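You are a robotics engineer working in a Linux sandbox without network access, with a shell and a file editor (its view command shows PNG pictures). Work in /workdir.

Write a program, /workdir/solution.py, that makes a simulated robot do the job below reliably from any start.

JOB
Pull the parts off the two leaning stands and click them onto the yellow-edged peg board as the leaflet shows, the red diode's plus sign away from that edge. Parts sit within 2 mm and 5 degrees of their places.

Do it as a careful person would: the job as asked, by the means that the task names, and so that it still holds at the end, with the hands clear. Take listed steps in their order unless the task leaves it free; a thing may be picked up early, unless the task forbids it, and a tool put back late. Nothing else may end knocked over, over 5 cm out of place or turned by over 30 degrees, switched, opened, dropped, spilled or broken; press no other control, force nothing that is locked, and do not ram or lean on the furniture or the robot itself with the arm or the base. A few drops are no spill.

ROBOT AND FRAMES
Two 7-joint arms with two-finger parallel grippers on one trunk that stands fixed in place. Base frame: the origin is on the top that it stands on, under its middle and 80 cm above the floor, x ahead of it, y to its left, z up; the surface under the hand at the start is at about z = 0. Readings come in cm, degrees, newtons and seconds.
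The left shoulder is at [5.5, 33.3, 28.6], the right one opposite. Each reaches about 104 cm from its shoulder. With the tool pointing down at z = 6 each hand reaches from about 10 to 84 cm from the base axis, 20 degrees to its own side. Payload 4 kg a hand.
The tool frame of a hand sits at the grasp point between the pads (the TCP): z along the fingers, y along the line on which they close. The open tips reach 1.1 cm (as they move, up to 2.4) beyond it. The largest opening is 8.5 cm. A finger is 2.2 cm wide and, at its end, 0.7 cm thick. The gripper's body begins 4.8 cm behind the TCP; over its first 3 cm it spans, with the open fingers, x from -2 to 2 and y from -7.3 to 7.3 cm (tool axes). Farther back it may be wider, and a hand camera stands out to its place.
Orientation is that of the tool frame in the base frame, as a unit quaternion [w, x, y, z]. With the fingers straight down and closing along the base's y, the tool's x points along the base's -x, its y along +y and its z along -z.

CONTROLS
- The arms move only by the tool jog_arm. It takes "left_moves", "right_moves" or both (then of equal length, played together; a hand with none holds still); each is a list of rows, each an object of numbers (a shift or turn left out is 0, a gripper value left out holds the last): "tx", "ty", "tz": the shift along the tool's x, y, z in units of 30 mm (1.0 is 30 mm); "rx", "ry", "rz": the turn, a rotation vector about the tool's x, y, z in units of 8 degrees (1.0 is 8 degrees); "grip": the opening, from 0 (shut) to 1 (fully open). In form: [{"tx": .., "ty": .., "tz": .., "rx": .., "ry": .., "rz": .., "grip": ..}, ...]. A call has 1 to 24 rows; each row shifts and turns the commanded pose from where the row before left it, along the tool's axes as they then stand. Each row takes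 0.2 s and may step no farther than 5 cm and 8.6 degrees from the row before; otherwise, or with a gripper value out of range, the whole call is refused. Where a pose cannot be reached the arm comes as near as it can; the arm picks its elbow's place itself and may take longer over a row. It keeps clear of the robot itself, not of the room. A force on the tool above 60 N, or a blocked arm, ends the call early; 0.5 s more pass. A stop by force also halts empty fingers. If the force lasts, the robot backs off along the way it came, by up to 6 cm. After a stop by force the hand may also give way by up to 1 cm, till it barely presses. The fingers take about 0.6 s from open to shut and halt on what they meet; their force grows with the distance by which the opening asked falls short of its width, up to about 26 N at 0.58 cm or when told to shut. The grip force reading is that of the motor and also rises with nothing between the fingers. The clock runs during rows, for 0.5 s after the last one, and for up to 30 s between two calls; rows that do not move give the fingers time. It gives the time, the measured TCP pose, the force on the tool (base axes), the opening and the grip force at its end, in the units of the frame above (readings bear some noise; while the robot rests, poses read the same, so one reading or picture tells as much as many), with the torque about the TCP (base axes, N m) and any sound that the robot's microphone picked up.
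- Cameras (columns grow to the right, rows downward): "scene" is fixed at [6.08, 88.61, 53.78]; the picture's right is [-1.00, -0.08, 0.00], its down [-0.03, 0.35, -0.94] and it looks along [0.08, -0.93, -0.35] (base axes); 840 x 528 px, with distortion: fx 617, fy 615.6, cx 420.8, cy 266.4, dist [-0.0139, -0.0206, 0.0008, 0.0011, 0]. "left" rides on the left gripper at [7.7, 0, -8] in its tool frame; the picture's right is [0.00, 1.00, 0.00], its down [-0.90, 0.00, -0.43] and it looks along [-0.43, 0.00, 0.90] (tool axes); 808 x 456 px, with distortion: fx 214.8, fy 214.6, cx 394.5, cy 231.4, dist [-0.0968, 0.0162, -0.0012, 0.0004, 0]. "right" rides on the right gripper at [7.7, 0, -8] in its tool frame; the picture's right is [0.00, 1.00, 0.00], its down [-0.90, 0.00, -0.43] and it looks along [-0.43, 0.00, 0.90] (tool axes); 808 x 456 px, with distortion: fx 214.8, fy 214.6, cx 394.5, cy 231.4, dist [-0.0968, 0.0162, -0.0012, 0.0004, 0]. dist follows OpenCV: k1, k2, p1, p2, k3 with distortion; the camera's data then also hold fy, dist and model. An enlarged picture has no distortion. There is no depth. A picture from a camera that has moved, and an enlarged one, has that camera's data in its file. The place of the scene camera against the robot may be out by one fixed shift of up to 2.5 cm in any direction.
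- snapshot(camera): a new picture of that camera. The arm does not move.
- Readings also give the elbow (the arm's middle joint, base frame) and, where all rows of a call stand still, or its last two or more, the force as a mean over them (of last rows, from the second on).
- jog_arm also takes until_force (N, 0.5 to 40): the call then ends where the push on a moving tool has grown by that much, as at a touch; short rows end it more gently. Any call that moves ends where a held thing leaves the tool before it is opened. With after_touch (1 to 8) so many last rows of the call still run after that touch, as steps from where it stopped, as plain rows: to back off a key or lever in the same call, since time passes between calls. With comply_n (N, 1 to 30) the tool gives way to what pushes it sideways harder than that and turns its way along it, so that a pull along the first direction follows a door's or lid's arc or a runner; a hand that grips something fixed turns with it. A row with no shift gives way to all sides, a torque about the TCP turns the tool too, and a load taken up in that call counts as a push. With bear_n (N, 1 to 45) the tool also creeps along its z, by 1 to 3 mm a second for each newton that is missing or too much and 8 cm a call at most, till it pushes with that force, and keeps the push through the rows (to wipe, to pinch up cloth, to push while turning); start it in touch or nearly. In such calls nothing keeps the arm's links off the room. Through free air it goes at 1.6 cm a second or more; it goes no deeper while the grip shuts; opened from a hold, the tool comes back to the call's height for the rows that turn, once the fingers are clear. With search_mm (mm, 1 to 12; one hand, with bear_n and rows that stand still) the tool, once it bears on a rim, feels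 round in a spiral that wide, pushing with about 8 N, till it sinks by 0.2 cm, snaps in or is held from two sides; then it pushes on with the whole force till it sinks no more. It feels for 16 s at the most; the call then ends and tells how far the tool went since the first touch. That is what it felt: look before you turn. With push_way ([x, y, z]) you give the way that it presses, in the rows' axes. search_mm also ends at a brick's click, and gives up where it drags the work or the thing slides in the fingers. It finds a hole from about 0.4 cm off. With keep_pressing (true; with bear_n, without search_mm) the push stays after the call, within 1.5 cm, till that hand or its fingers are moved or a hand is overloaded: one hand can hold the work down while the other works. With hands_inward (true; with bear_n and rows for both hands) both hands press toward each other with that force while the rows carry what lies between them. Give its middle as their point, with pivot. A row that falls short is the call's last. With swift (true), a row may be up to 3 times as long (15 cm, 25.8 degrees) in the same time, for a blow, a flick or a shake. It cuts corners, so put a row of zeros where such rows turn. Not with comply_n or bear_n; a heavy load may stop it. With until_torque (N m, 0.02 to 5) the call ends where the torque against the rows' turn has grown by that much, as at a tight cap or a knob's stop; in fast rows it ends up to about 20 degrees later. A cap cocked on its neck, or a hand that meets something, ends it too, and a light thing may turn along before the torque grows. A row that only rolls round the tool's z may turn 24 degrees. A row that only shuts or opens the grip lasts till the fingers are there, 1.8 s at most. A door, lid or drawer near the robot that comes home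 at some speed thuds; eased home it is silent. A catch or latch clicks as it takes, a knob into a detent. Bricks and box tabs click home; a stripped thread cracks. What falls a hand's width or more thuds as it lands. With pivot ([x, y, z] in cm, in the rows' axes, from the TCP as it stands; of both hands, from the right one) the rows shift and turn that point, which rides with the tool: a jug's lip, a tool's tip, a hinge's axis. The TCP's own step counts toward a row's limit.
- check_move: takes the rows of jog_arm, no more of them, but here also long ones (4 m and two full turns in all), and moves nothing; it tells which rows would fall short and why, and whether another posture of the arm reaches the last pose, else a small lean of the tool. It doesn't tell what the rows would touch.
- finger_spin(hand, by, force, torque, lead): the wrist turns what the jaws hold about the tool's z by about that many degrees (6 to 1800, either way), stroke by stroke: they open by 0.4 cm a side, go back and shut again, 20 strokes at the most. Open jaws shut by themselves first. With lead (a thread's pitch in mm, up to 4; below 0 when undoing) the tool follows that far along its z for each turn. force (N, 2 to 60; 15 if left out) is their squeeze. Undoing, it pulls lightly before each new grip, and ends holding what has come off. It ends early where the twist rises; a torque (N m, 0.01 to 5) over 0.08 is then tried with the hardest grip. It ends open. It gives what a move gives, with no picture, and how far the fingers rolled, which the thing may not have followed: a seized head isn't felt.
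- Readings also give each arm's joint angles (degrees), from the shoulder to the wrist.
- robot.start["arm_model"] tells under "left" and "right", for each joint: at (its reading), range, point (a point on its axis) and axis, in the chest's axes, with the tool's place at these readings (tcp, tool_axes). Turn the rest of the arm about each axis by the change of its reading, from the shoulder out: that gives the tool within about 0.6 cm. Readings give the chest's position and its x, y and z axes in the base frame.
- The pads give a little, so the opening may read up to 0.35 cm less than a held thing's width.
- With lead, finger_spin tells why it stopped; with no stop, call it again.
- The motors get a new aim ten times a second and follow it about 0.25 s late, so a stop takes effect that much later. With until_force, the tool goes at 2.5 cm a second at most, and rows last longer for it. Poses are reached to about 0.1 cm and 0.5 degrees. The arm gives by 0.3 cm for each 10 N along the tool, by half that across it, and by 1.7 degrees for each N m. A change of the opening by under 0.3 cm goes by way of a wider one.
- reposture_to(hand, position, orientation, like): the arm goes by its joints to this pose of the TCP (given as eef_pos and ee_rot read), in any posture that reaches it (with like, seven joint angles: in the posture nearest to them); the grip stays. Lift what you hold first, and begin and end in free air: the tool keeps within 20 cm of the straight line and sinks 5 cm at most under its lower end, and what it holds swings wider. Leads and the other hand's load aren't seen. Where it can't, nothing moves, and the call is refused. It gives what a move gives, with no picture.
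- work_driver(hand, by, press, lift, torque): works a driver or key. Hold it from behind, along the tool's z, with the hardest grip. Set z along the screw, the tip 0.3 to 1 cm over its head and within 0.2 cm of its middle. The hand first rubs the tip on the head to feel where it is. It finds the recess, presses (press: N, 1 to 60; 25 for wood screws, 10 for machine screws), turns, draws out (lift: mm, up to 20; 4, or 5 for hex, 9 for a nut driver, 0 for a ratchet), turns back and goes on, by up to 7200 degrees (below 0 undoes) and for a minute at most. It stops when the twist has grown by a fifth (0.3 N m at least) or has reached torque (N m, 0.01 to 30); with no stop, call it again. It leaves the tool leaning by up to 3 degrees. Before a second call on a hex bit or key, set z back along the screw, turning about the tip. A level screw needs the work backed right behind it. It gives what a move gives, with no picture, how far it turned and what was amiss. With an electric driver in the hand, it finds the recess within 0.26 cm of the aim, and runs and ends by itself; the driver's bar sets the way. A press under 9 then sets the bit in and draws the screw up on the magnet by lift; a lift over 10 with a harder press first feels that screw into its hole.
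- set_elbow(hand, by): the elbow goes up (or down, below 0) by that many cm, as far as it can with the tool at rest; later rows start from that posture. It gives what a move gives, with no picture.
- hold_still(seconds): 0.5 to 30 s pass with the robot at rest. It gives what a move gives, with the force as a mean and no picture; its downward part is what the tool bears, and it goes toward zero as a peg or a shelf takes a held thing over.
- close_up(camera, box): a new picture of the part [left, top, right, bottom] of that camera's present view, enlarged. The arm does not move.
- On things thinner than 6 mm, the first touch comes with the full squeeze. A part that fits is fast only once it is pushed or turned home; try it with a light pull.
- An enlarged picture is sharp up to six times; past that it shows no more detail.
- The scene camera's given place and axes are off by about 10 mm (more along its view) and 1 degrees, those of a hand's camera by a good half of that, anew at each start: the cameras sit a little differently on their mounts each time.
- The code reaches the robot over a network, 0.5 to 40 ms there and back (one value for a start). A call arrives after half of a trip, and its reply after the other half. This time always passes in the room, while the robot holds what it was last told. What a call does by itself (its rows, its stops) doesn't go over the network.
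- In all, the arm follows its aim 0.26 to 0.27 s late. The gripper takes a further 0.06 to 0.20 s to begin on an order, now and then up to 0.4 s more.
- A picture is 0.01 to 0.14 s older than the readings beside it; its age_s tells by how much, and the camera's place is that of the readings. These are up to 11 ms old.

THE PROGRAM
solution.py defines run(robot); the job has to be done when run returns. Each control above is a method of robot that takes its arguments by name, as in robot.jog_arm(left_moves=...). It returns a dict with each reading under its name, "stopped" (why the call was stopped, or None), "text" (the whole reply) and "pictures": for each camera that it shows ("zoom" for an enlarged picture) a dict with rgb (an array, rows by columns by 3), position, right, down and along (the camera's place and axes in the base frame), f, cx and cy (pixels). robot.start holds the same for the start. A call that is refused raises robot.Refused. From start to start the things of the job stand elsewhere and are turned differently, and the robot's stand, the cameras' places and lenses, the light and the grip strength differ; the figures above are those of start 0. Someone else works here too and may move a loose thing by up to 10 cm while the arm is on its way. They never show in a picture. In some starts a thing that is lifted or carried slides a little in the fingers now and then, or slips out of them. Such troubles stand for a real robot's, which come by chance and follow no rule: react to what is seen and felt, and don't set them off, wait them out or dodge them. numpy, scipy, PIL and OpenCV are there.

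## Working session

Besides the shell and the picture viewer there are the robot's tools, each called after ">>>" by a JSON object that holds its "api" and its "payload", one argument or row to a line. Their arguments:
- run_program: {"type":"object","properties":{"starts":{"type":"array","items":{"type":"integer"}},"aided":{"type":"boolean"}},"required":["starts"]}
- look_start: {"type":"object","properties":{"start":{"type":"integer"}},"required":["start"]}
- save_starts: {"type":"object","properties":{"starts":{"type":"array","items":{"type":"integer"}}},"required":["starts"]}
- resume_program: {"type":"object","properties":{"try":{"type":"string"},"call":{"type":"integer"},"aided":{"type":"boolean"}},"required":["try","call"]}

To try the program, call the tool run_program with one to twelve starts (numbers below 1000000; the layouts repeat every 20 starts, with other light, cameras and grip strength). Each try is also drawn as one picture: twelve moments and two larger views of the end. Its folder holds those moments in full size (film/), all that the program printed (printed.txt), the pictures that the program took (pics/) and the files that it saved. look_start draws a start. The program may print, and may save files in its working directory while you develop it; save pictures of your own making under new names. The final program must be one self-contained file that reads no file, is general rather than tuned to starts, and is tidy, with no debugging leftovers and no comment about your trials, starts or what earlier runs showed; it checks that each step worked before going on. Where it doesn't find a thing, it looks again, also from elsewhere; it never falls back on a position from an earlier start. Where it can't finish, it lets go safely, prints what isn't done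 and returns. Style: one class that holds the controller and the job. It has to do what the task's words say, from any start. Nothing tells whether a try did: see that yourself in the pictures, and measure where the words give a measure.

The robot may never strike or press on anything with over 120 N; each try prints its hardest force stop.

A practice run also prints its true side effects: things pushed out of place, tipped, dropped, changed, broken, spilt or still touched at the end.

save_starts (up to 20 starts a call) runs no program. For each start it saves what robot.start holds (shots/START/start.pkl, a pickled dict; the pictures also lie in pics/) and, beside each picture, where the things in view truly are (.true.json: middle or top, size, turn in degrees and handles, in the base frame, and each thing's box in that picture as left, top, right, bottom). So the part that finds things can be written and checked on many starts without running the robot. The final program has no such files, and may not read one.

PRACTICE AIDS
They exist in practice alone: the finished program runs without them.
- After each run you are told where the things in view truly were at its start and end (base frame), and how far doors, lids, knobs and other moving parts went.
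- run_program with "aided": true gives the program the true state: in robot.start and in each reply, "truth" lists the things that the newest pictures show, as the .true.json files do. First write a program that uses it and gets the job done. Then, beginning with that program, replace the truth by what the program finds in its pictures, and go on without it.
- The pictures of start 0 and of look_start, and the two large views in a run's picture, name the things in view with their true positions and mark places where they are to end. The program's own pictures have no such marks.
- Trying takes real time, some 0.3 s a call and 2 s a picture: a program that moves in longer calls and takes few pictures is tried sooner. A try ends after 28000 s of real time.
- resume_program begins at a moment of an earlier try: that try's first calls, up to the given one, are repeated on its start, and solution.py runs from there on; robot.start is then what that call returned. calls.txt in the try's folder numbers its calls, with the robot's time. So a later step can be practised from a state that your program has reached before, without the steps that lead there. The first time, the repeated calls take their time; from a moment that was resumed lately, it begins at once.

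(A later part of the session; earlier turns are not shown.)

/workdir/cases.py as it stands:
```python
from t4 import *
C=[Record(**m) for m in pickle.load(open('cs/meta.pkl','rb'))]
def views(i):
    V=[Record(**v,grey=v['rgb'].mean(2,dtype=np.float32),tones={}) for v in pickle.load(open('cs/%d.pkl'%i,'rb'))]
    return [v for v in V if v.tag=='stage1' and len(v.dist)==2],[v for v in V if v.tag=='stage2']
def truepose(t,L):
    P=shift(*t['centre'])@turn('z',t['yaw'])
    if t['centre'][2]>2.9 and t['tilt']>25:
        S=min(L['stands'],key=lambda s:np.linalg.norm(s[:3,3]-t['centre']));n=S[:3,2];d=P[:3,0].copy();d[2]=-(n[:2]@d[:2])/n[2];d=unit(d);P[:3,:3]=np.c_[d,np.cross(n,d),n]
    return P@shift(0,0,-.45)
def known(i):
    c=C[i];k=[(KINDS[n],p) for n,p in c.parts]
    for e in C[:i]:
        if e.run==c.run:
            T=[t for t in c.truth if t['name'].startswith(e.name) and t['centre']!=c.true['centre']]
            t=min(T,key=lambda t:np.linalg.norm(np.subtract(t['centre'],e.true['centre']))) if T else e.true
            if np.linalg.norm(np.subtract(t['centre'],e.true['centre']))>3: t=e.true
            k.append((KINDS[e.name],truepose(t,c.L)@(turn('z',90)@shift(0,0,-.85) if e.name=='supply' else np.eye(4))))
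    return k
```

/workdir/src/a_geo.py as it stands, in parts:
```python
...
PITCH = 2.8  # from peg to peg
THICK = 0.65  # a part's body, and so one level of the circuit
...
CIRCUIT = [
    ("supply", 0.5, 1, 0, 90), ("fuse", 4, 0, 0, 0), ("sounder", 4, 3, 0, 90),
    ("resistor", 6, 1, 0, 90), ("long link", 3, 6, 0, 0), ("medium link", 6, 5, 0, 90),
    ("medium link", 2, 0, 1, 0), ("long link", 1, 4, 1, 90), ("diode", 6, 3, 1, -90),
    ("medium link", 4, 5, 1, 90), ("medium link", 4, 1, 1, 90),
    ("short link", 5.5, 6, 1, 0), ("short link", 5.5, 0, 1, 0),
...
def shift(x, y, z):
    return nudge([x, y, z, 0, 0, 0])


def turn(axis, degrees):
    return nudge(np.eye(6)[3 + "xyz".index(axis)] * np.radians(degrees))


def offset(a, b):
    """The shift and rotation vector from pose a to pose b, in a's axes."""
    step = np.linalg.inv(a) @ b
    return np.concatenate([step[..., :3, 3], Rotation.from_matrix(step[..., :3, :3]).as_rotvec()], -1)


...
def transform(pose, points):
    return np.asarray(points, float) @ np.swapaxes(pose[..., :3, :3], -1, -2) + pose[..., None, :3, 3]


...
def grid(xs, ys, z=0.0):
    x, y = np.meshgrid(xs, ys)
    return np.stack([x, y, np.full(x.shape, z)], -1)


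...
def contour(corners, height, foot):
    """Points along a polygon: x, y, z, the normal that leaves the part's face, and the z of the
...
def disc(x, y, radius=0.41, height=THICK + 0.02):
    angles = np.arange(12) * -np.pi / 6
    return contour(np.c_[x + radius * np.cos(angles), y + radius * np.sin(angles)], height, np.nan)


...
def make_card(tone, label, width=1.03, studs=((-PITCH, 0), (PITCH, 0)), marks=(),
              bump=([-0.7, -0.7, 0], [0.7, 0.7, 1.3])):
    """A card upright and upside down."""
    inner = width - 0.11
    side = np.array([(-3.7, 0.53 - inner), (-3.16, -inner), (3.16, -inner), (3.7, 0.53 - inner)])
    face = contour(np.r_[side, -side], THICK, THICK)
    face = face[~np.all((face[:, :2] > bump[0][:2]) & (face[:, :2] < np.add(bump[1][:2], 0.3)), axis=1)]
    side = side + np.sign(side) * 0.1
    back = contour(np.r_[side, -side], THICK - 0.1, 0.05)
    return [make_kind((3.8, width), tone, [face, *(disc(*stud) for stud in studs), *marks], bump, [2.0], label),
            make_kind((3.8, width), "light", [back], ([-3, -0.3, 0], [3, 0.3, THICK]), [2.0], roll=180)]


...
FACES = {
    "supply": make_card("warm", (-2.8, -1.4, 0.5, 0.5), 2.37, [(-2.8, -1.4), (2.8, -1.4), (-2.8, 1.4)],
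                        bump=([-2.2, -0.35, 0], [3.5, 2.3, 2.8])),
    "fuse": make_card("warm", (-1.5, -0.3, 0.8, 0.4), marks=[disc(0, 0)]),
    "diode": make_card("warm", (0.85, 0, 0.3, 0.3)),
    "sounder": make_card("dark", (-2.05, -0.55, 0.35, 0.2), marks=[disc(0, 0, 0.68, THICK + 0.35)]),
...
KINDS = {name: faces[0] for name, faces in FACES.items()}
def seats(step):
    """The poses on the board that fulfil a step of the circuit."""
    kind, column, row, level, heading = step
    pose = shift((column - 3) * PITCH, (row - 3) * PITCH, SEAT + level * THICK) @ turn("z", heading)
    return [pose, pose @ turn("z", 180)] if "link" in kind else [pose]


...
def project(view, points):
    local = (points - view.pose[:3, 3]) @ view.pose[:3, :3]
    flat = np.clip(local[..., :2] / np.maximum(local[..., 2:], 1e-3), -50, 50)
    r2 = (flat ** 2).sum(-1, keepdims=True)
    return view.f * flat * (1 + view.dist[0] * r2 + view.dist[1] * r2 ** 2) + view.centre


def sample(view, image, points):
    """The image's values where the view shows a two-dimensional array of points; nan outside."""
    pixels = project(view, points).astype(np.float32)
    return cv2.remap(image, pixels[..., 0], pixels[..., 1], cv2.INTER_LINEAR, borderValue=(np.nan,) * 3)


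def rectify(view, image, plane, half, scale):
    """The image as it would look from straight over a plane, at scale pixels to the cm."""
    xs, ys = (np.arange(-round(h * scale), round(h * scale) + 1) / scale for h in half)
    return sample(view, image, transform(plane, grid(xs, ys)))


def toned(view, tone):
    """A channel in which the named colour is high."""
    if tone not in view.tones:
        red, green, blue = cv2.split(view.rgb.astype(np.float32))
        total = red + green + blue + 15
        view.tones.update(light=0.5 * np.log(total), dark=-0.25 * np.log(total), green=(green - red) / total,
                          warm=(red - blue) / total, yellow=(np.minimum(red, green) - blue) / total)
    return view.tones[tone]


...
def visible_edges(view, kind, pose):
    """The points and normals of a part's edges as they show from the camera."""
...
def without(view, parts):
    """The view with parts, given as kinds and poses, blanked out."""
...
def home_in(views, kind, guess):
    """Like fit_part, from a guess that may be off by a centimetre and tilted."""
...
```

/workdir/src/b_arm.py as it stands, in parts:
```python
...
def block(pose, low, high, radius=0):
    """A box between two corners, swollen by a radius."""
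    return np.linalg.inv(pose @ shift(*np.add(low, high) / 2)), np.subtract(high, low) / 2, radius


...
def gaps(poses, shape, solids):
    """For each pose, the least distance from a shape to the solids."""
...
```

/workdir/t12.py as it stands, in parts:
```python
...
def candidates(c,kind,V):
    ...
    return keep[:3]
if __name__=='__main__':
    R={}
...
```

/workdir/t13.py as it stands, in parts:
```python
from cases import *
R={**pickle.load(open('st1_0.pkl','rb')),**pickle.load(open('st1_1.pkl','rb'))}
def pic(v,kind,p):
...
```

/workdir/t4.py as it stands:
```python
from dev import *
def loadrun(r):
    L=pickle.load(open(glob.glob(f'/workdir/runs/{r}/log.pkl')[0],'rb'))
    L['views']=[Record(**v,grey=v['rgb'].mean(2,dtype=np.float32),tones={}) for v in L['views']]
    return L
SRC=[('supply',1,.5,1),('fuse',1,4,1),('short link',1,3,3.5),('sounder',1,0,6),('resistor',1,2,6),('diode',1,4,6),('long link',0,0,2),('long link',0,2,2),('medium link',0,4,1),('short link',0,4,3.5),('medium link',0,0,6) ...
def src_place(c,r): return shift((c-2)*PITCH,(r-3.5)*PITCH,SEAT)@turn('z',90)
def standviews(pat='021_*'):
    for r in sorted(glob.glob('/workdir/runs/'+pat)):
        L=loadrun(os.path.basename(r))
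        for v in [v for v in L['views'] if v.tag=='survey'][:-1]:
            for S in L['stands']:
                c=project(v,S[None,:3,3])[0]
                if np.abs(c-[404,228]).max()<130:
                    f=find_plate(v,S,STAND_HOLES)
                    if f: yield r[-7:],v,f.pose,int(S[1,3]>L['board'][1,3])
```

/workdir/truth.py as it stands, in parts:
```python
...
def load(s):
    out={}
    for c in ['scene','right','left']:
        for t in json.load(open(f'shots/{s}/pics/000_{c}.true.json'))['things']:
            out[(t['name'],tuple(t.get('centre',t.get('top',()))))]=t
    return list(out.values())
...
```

View /workdir/v/a.png

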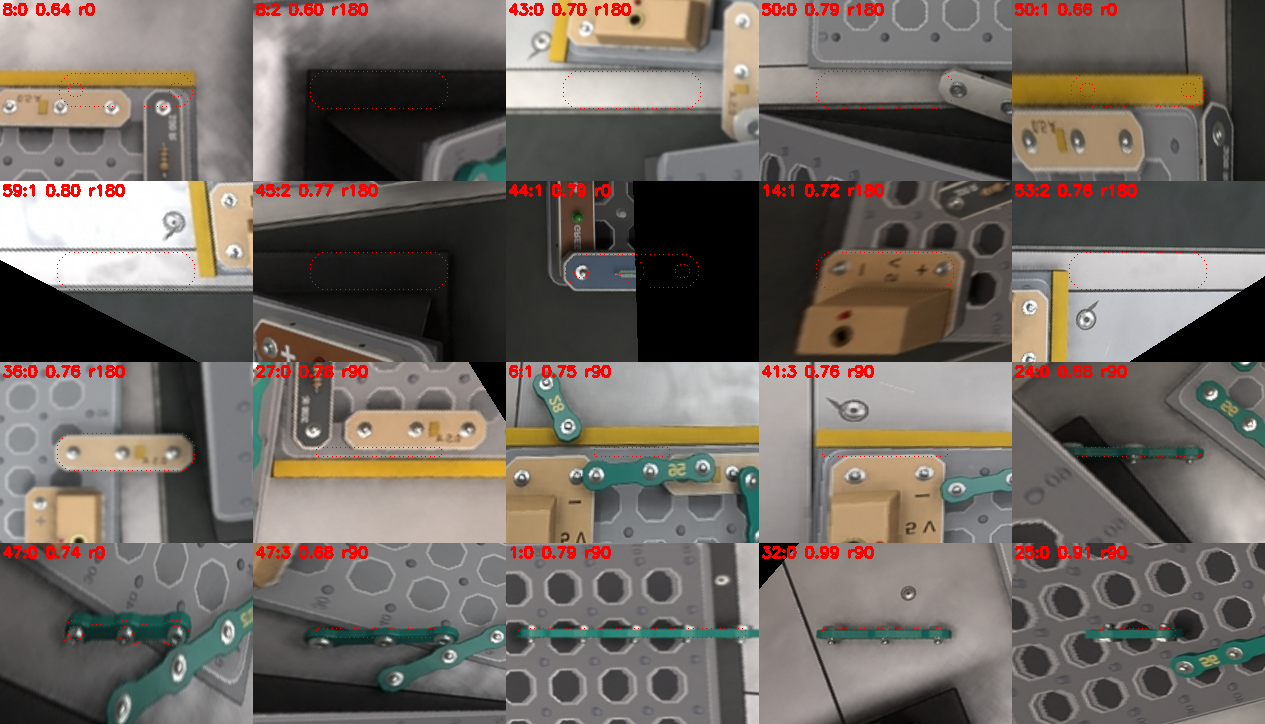

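```bash
cd /workdir && python - <<'EOF'
s=open('/workdir/src/a_geo.py').read()
s=s.replace('''    back = contour(np.r_[side, -side], THICK - 0.1, 0.05)
''','''    sockets = [disc(x, y, 0.42, THICK - 0.1) for x in (-PITCH, 0, PITCH) for y in {studs[0][1], -studs[0][1]}]
    back = [contour(np.r_[side, -side], THICK - 0.1, 0.05), *sockets]
''').replace('"light", [back], (','"light", back, (')
s=s.replace('''        view.tones.update(light=0.5 * np.log(total), dark=-0.25 * np.log(total), green=(green - red) / total,
''','''        view.tones.update(light=0.5 * np.log(total), dark=-0.25 * np.log(total),
                          green=np.maximum((green - red) / total, -0.03),
''')
open('/workdir/src/a_geo.py','w').write(s)
s=open('/workdir/t12.py').read()
s=s[:s.index("if __name__")]+'''
def clear(kind,p,k):
    spine=np.c_[np.linspace(.5-kind.half[0],kind.half[0]-.5,9),np.zeros(9),np.full(9,THICK/2),np.zeros(9)]
    return gaps(p[None],spine,[block(q,(*(.2-o.half),0),(*(o.half-.2),THICK)) for o,q in k])[0]
if __name__=='__main__':
    R={}
    for i,c in enumerate(C):
        if i%2!=int(sys.argv[1]) or len(sys.argv)>2 and str(i) not in sys.argv[2:]: continue
        k=known(i);t=time.time();mid,near=views(i);res=[]
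        for kind in FACES[c.name]:
            if 'link' in c.name and kind.roll==180: continue
            bl=[without(v,[e for e in k if kind.tone in(e[0].tone,'light')]) for v in mid]
            gs=[p for s,p in candidates(c,kind,bl)]
            if kind.roll==0: gs+=[q for st in CIRCUIT if st[0]==c.name for q in [c.L['board']@seats(st)[0]] if np.linalg.norm((q-c.at)[:2,3])<4]
            for p in gs:
                p,f=home_in(mid,kind,p)
                if clear(kind,p,k)>-.05: res.append((f,kind.roll,p,np.linalg.norm(transform(p,[[0,0,.45]])[0]-c.true['centre'])))
        res.sort(key=lambda e:-e[0]);R[i]=res;txt=''
        if res:
            for kind in FACES[c.name]:
                if 'link' in c.name and kind.roll==180: continue
                p,f=home_in(near,kind,res[0][2]);R[i,kind.roll]=(f,p)
                txt+=' r%d %.2f e%.1f'%(kind.roll,f,np.linalg.norm(transform(p,[[0,0,.45]])[0]-c.true['centre']))
        rest=[e for e in res if np.linalg.norm((e[2]-res[0][2])[:3,3])>2]
        print(i,c.name[:6],c.true['tilt'],' | '.join('%.2f r%d e%.1f'%(f,r,e) for f,r,p,e in res[:1]+rest[:1]),'=>',txt,flush=True)
    pickle.dump(R,open('st1_%s.pkl'%sys.argv[1],'wb'))
'''
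open('/workdir/t12.py','w').write(s)
EOF
(OMP_NUM_THREADS=1 python t12.py 0 > f0.txt 2>&1 &  OMP_NUM_THREADS=1 python t12.py 1 > f1.txt 2>&1; wait)
```

```text
Still running in the background as job /tmp/bash_jobs.1000/a8243e8445ce (pid 5487).
```

```bash
cd /workdir && cat f0.txt f1.txt | sort -n
```

```text
0 medium 1 0.99 r0 e0.1 | 0.56 r0 e2.7 =>  r0 1.00 e0.1 r90 0.54 e0.3
1 long l 90 0.79 r90 e0.5 | 0.22 r0 e5.8 =>  r0 0.21 e0.3 r90 0.98 e0.4
2 diode 22 1.00 r0 e0.2 | 0.40 r180 e7.1 =>  r0 1.00 e0.2 r180 0.66 e0.2
3 medium 158 0.89 r0 e0.6 | 0.54 r0 e2.6 =>  r0 0.79 e0.4 r90 0.61 e0.3
4 medium 14 0.93 r0 e0.1 | 0.51 r0 e2.7 =>  r0 0.97 e0.2 r90 0.42 e0.6
5 short  42 0.90 r0 e0.1 | 0.46 r90 e3.5 =>  r0 0.97 e0.1 r90 0.42 e0.8
6 short  19 0.95 r0 e0.3 | 0.60 r0 e3.2 =>  r0 0.94 e0.1 r90 0.45 e0.8
7 medium 38 0.85 r0 e0.2 | 0.49 r90 e7.9 =>  r0 0.95 e0.3 r90 0.36 e0.8
8 diode 180 0.83 r180 e0.2 | 0.50 r180 e22.1 =>  r0 0.19 e1.8 r180 0.91 e0.2
9 medium 14 0.94 r0 e0.2 | 0.55 r0 e2.8 =>  r0 0.93 e0.2 r90 0.35 e0.6
10 short  0 0.85 r0 e0.1 =>  r0 0.80 e0.1 r90 0.50 e0.3
11 short  38 0.87 r0 e0.1 | 0.65 r90 e5.4 =>  r0 0.92 e0.2 r90 0.48 e0.6
12 fuse 0 0.92 r0 e0.1 | 0.47 r0 e2.9 =>  r0 1.00 e0.2 r180 0.87 e0.2
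13 sounde 0 0.98 r0 e0.1 | 0.51 r0 e18.1 =>  r0 1.00 e0.1 r180 0.69 e1.4
14 resist 43 0.99 r0 e0.2 | 0.56 r180 e7.6 =>  r0 1.00 e0.2 r180 0.67 e0.2
15 long l 0 1.00 r0 e0.0 | 0.76 r0 e2.8 =>  r0 0.98 e0.0 r90 0.32 e0.4
16 medium 38 0.79 r0 e0.2 | 0.70 r0 e4.4 =>  r0 0.95 e0.1 r90 0.40 e0.7
17 medium 5 0.96 r0 e0.2 | 0.56 r0 e2.8 =>  r0 1.00 e0.1 r90 0.56 e0.6
18 long l 8 0.92 r0 e0.0 | 0.73 r0 e2.8 =>  r0 0.95 e0.1 r90 0.52 e0.3
19 diode 12 1.00 r0 e0.1 | 0.43 r180 e16.4 =>  r0 1.00 e0.2 r180 0.63 e2.1
20 medium 42 0.87 r0 e0.1 | 0.41 r90 e6.7 =>  r0 1.00 e0.1 r90 0.29 e0.7
21 long l 2 0.93 r0 e0.1 | 0.73 r0 e2.8 =>  r0 0.97 e0.1 r90 0.54 e0.5
22 diode 38 0.99 r0 e0.1 | 0.54 r180 e14.0 =>  r0 1.00 e0.1 r180 0.79 e0.2
23 medium 40 0.84 r0 e0.1 | 0.48 r0 e2.8 =>  r0 1.00 e0.1 r90 0.35 e0.6
24 medium 84 0.68 r90 e0.8 =>  r0 0.25 e1.1 r90 0.53 e0.7
25 short  87 0.90 r90 e0.2 | 0.52 r90 e4.7 =>  r0 0.23 e0.5 r90 0.91 e0.4
26 short  0 0.93 r0 e0.0 | 0.35 r90 e4.0 =>  r0 0.98 e0.1 r90 0.47 e0.6
27 medium 150  => 
28 medium 40 0.85 r0 e0.1 | 0.37 r0 e7.8 =>  r0 0.99 e0.1 r90 0.35 e0.7
29 long l 39 0.83 r0 e1.2 | 0.63 r90 e0.7 =>  r0 0.96 e0.2 r90 0.52 e0.2
30 diode 0 0.86 r0 e0.3 | 0.53 r0 e26.5 =>  r0 0.98 e0.1 r180 0.79 e0.2
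31 medium 157 0.98 r0 e0.5 | 0.64 r90 e1.9 =>  r0 0.99 e0.5 r90 0.74 e0.4
32 medium 90 0.98 r90 e0.8 =>  r0 0.24 e1.5 r90 1.00 e0.5
33 short  0 1.00 r0 e0.3 =>  r0 1.00 e0.3 r90 0.52 e0.7
34 short  2 0.97 r0 e0.4 | 0.56 r90 e2.2 =>  r0 0.94 e0.1 r90 0.47 e0.5
35 supply 0 0.94 r0 e0.4 | 0.47 r0 e3.0 =>  r0 0.68 e0.1 r180 0.42 e0.6
36 fuse 17 0.70 r180 e1.2 | 0.25 r180 e5.6 =>  r0 0.89 e1.1 r180 0.75 e1.4
37 sounde 35 0.82 r0 e0.2 | 0.51 r180 e7.5 =>  r0 0.84 e0.1 r180 0.51 e0.5
38 resist 12 0.78 r0 e0.1 | 0.37 r180 e2.5 =>  r0 0.81 e0.7 r180 0.28 e1.4
39 long l 180 0.93 r0 e0.3 | 0.72 r0 e2.8 =>  r0 0.93 e0.3 r90 0.58 e0.3
40 medium 38 0.70 r0 e0.3 | 0.31 r0 e6.2 =>  r0 0.94 e0.1 r90 0.56 e0.3
41 medium 7 0.99 r0 e0.1 =>  r0 0.90 e0.2 r90 0.43 e0.1
42 long l 2 0.99 r0 e0.1 | 0.74 r0 e2.8 =>  r0 0.99 e0.1 r90 0.56 e0.2
43 diode 162 0.70 r180 e0.4 | 0.49 r180 e2.9 =>  r0 0.09 e1.3 r180 0.73 e0.4
44 sounde 38 0.97 r0 e0.1 | 0.58 r180 e19.5 =>  r0 1.00 e0.1 r180 0.61 e0.3
45 resist 14 0.95 r0 e0.2 | 0.48 r180 e12.5 =>  r0 0.99 e0.1 r180 0.27 e1.7
46 long l 0 0.95 r0 e0.1 | 0.73 r0 e2.7 =>  r0 0.98 e0.1 r90 0.58 e0.4
47 medium 118 0.70 r0 e0.8 | 0.43 r0 e2.8 =>  r0 0.77 e0.5 r90 0.71 e1.0
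48 medium 34 0.90 r0 e0.3 | 0.51 r90 e1.8 =>  r0 0.90 e0.2 r90 0.36 e0.6
49 long l 4 0.97 r0 e0.1 =>  r0 0.98 e0.1 r90 0.55 e0.3
50 diode 149 0.85 r180 e0.5 | 0.71 r0 e10.2 =>  r0 0.09 e0.2 r180 0.91 e0.2
51 medium 150 0.96 r0 e0.4 | 0.39 r90 e4.0 =>  r0 0.95 e0.2 r90 0.63 e0.4
52 medium 7 0.98 r0 e0.0 | 0.57 r0 e2.7 =>  r0 0.95 e0.1 r90 0.57 e0.6
53 sounde 47 0.97 r0 e0.5 | 0.57 r180 e9.9 =>  r0 1.00 e0.1 r180 0.69 e0.2
54 resist 180 0.88 r180 e0.1 | 0.44 r180 e4.8 =>  r0 0.24 e1.2 r180 0.90 e0.1
55 long l 150 0.97 r0 e0.2 | 0.73 r0 e2.8 =>  r0 0.98 e0.2 r90 0.69 e0.5
56 medium 38 0.80 r0 e0.3 | 0.61 r0 e3.1 =>  r0 0.94 e0.1 r90 0.45 e1.2
57 medium 42 0.77 r0 e0.2 | 0.24 r90 e11.7 =>  r0 0.97 e0.1 r90 0.28 e0.6
58 long l 5 0.97 r0 e0.1 | 0.74 r0 e2.8 =>  r0 0.97 e0.1 r90 0.55 e0.4
59 diode 7 1.00 r0 e0.1 | 0.52 r180 e14.3 =>  r0 1.00 e0.1 r180 0.81 e0.4
60 medium 41 0.84 r0 e0.1 | 0.53 r0 e2.8 =>  r0 0.97 e0.1 r90 0.36 e1.3
61 medium 0 0.97 r0 e0.1 | 0.50 r0 e2.8 =>  r0 0.98 e0.1 r90 0.42 e0.6
```

```bash
cd /workdir && cat > t14.py <<'EOF'
from cases import *
R={**pickle.load(open('st1_0.pkl','rb')),**pickle.load(open('st1_1.pkl','rb'))}
ims=[];up=[]
for i,c in enumerate(C):
    opts=[(R[i,k.roll][0],k,R[i,k.roll][1]) for k in FACES[c.name] if (i,k.roll) in R]
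    if not opts: continue
    f,k,p=max(opts,key=lambda e:e[0]);mid,near=views(i);K=KINDS[c.name]
    x,y,l,w=K.label;patch=grid(x+np.linspace(-l,l,25),y+np.linspace(-w,w,15),THICK)
    con=[max(np.median([np.nanstd(sample(v,toned(v,t),transform(q,patch))) for v in near]) for q in (p,p@turn('z',180))) for t in ('light',K.tone,'yellow')]
    d=offset(p,shift(*c.true['centre']))[:3];tilt=np.degrees(np.arccos(p[2,2]))
    if c.true['tilt']>60 or np.linalg.norm(d-[0,0,.45])>.35:
        print(i,c.name[:6],'true tilt',c.true['tilt'],'fit r%d %.2f tilt %.0f'%(k.roll,f,tilt),d,np.round(con,3))
        for v in near:
            im=np.nan_to_num(rectify(v,v.rgb.astype(np.float32),p@shift(0,0,.6),(4.4,2),20)).astype(np.uint8)[...,::-1].copy()
            for e in project(v,transform(p,visible_edges(v,k,p)[0])):
                ray=np.r_[(e-v.centre)/v.f,1];Q=np.linalg.inv(p@shift(0,0,.6))@v.pose;r=Q[:3,:3]@ray;h=Q[:3,3]-r*Q[2,3]/r[2]
                cv2.circle(im,(int(round((h[0]+4.4)*20)),int(round((h[1]+2)*20))),0,(0,0,255),-1)
            cv2.putText(im,str(i),(2,14),0,.5,(0,0,255),2);ims.append(im)
    else: up.append('%d %s %.0f/%d %.3f %.3f %.3f'%(i,c.name[:3],tilt,c.true['tilt'],*con))
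print(' | '.join(up))
ims+=[0*ims[0]]*(-len(ims)%9)
cv2.imwrite('v/a.png',np.vstack([np.hstack(ims[k:k+9]) for k in range(0,len(ims),9)]))
EOF
python t14.py 2>&1 | grep -v Warn
```

```text
1 long l true tilt 90 fit r90 0.98 tilt 39 [0.05 0.03 0.8 ] [0.09 0.05 0.04]
3 medium true tilt 158 fit r0 0.79 tilt 22 [-0.04  0.11  0.06] [0.01 0.   0.  ]
8 diode true tilt 180 fit r180 0.91 tilt 3 [-0.01  0.16  0.38] [0.01 0.   0.  ]
24 medium true tilt 84 fit r90 0.53 tilt 15 [0.12 0.18 1.06] [0.24 0.07 0.05]
25 short  true tilt 87 fit r90 0.91 tilt 39 [-0.06 -0.03  0.85] [0.11 0.05 0.04]
31 medium true tilt 157 fit r0 0.99 tilt 23 [-0.01 -0.04 -0.07] [0. 0. 0.]
32 medium true tilt 90 fit r90 1.00 tilt 21 [-0.07  0.07 -0.05] [0.14 0.05 0.05]
36 fuse true tilt 17 fit r0 0.89 tilt 27 [ 0.41  0.31 -0.52] [0.05 0.06 0.05]
38 resist true tilt 12 fit r0 0.81 tilt 19 [-0.1   0.24 -0.23] [0.09 0.05 0.  ]
39 long l true tilt 180 fit r0 0.93 tilt 8 [ 0.01 -0.    0.14] [0.01 0.01 0.01]
43 diode true tilt 162 fit r180 0.73 tilt 19 [0.08 0.03 0.05] [0.02 0.   0.  ]
47 medium true tilt 118 fit r0 0.77 tilt 55 [ 0.09 -0.42  0.65] [0.03 0.04 0.04]
50 diode true tilt 149 fit r180 0.91 tilt 35 [ 0.06 -0.05  0.24] [0.02 0.   0.  ]
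51 medium true tilt 150 fit r0 0.95 tilt 29 [-0.02 -0.05  0.25] [0.01 0.01 0.01]
54 resist true tilt 180 fit r180 0.90 tilt 0 [-0.04  0.02  0.4 ] [0.01 0.   0.  ]
55 long l true tilt 150 fit r0 0.98 tilt 27 [0.02 0.03 0.21] [0.02 0.01 0.01]
0 med 5/1 0.101 0.072 0.091 | 2 dio 23/22 0.181 0.059 0.021 | 4 med 2/14 0.089 0.074 0.097 | 5 sho 41/42 0.107 0.087 0.111 | 6 sho 18/19 0.086 0.053 0.075 | 7 med 41/38 0.095 0.095 0.129 | 9 med 8/14 0.118 0.109 0.136 | 10 sho 3/0 0.101 0.107 0.139 | 11 sho 37/38 0.099 0.079 0.099 | 12 fus 11/0 0.061 0.051 0.039 | 13 sou 1/0 0.160 0.080 0.003 | 14 res 42/43 0.141 0.070 0.003 | 15 lon 0/0 0.075 0.057 0.071 | 16 med 38/38 0.123 0.085 0.100 | 17 med 3/5 0.087 0.050 0.058 | 18 lon 8/8 0.085 0.052 0.062 | 19 dio 14/12 0.124 0.040 0.012 | 20 med 40/42 0.108 0.085 0.107 | 21 lon 3/2 0.111 0.068 0.092 | 22 dio 37/38 0.163 0.044 0.017 | 23 med 39/40 0.117 0.090 0.121 | 26 sho 2/0 0.116 0.056 0.082 | 28 med 38/40 0.117 0.096 0.122 | 29 lon 39/39 0.087 0.051 0.062 | 30 dio 1/0 0.160 0.061 0.020 | 33 sho 6/0 0.102 0.081 0.102 | 34 sho 5/2 0.097 0.078 0.100 | 35 sup 12/0 0.083 0.060 0.033 | 37 sou 36/35 0.158 0.079 0.005 | 40 med 38/38 0.102 0.083 0.112 | 41 med 8/7 0.091 0.038 0.052 | 42 lon 6/2 0.108 0.090 0.111 | 44 sou 38/38 0.182 0.091 0.003 | 45 res 14/14 0.193 0.097 0.003 | 46 lon 4/0 0.086 0.054 0.069 | 48 med 32/34 0.125 0.113 0.136 | 49 lon 6/4 0.100 0.078 0.095 | 52 med 8/7 0.102 0.078 0.100 | 53 sou 46/47 0.219 0.109 0.009 | 56 med 38/38 0.110 0.083 0.114 | 57 med 40/42 0.121 0.096 0.128 | 58 lon 7/5 0.114 0.098 0.121 | 59 dio 11/7 0.143 0.039 0.013 | 60 med 40/41 0.109 0.077 0.106 | 61 med 3/0 0.112 0.083 0.115
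```

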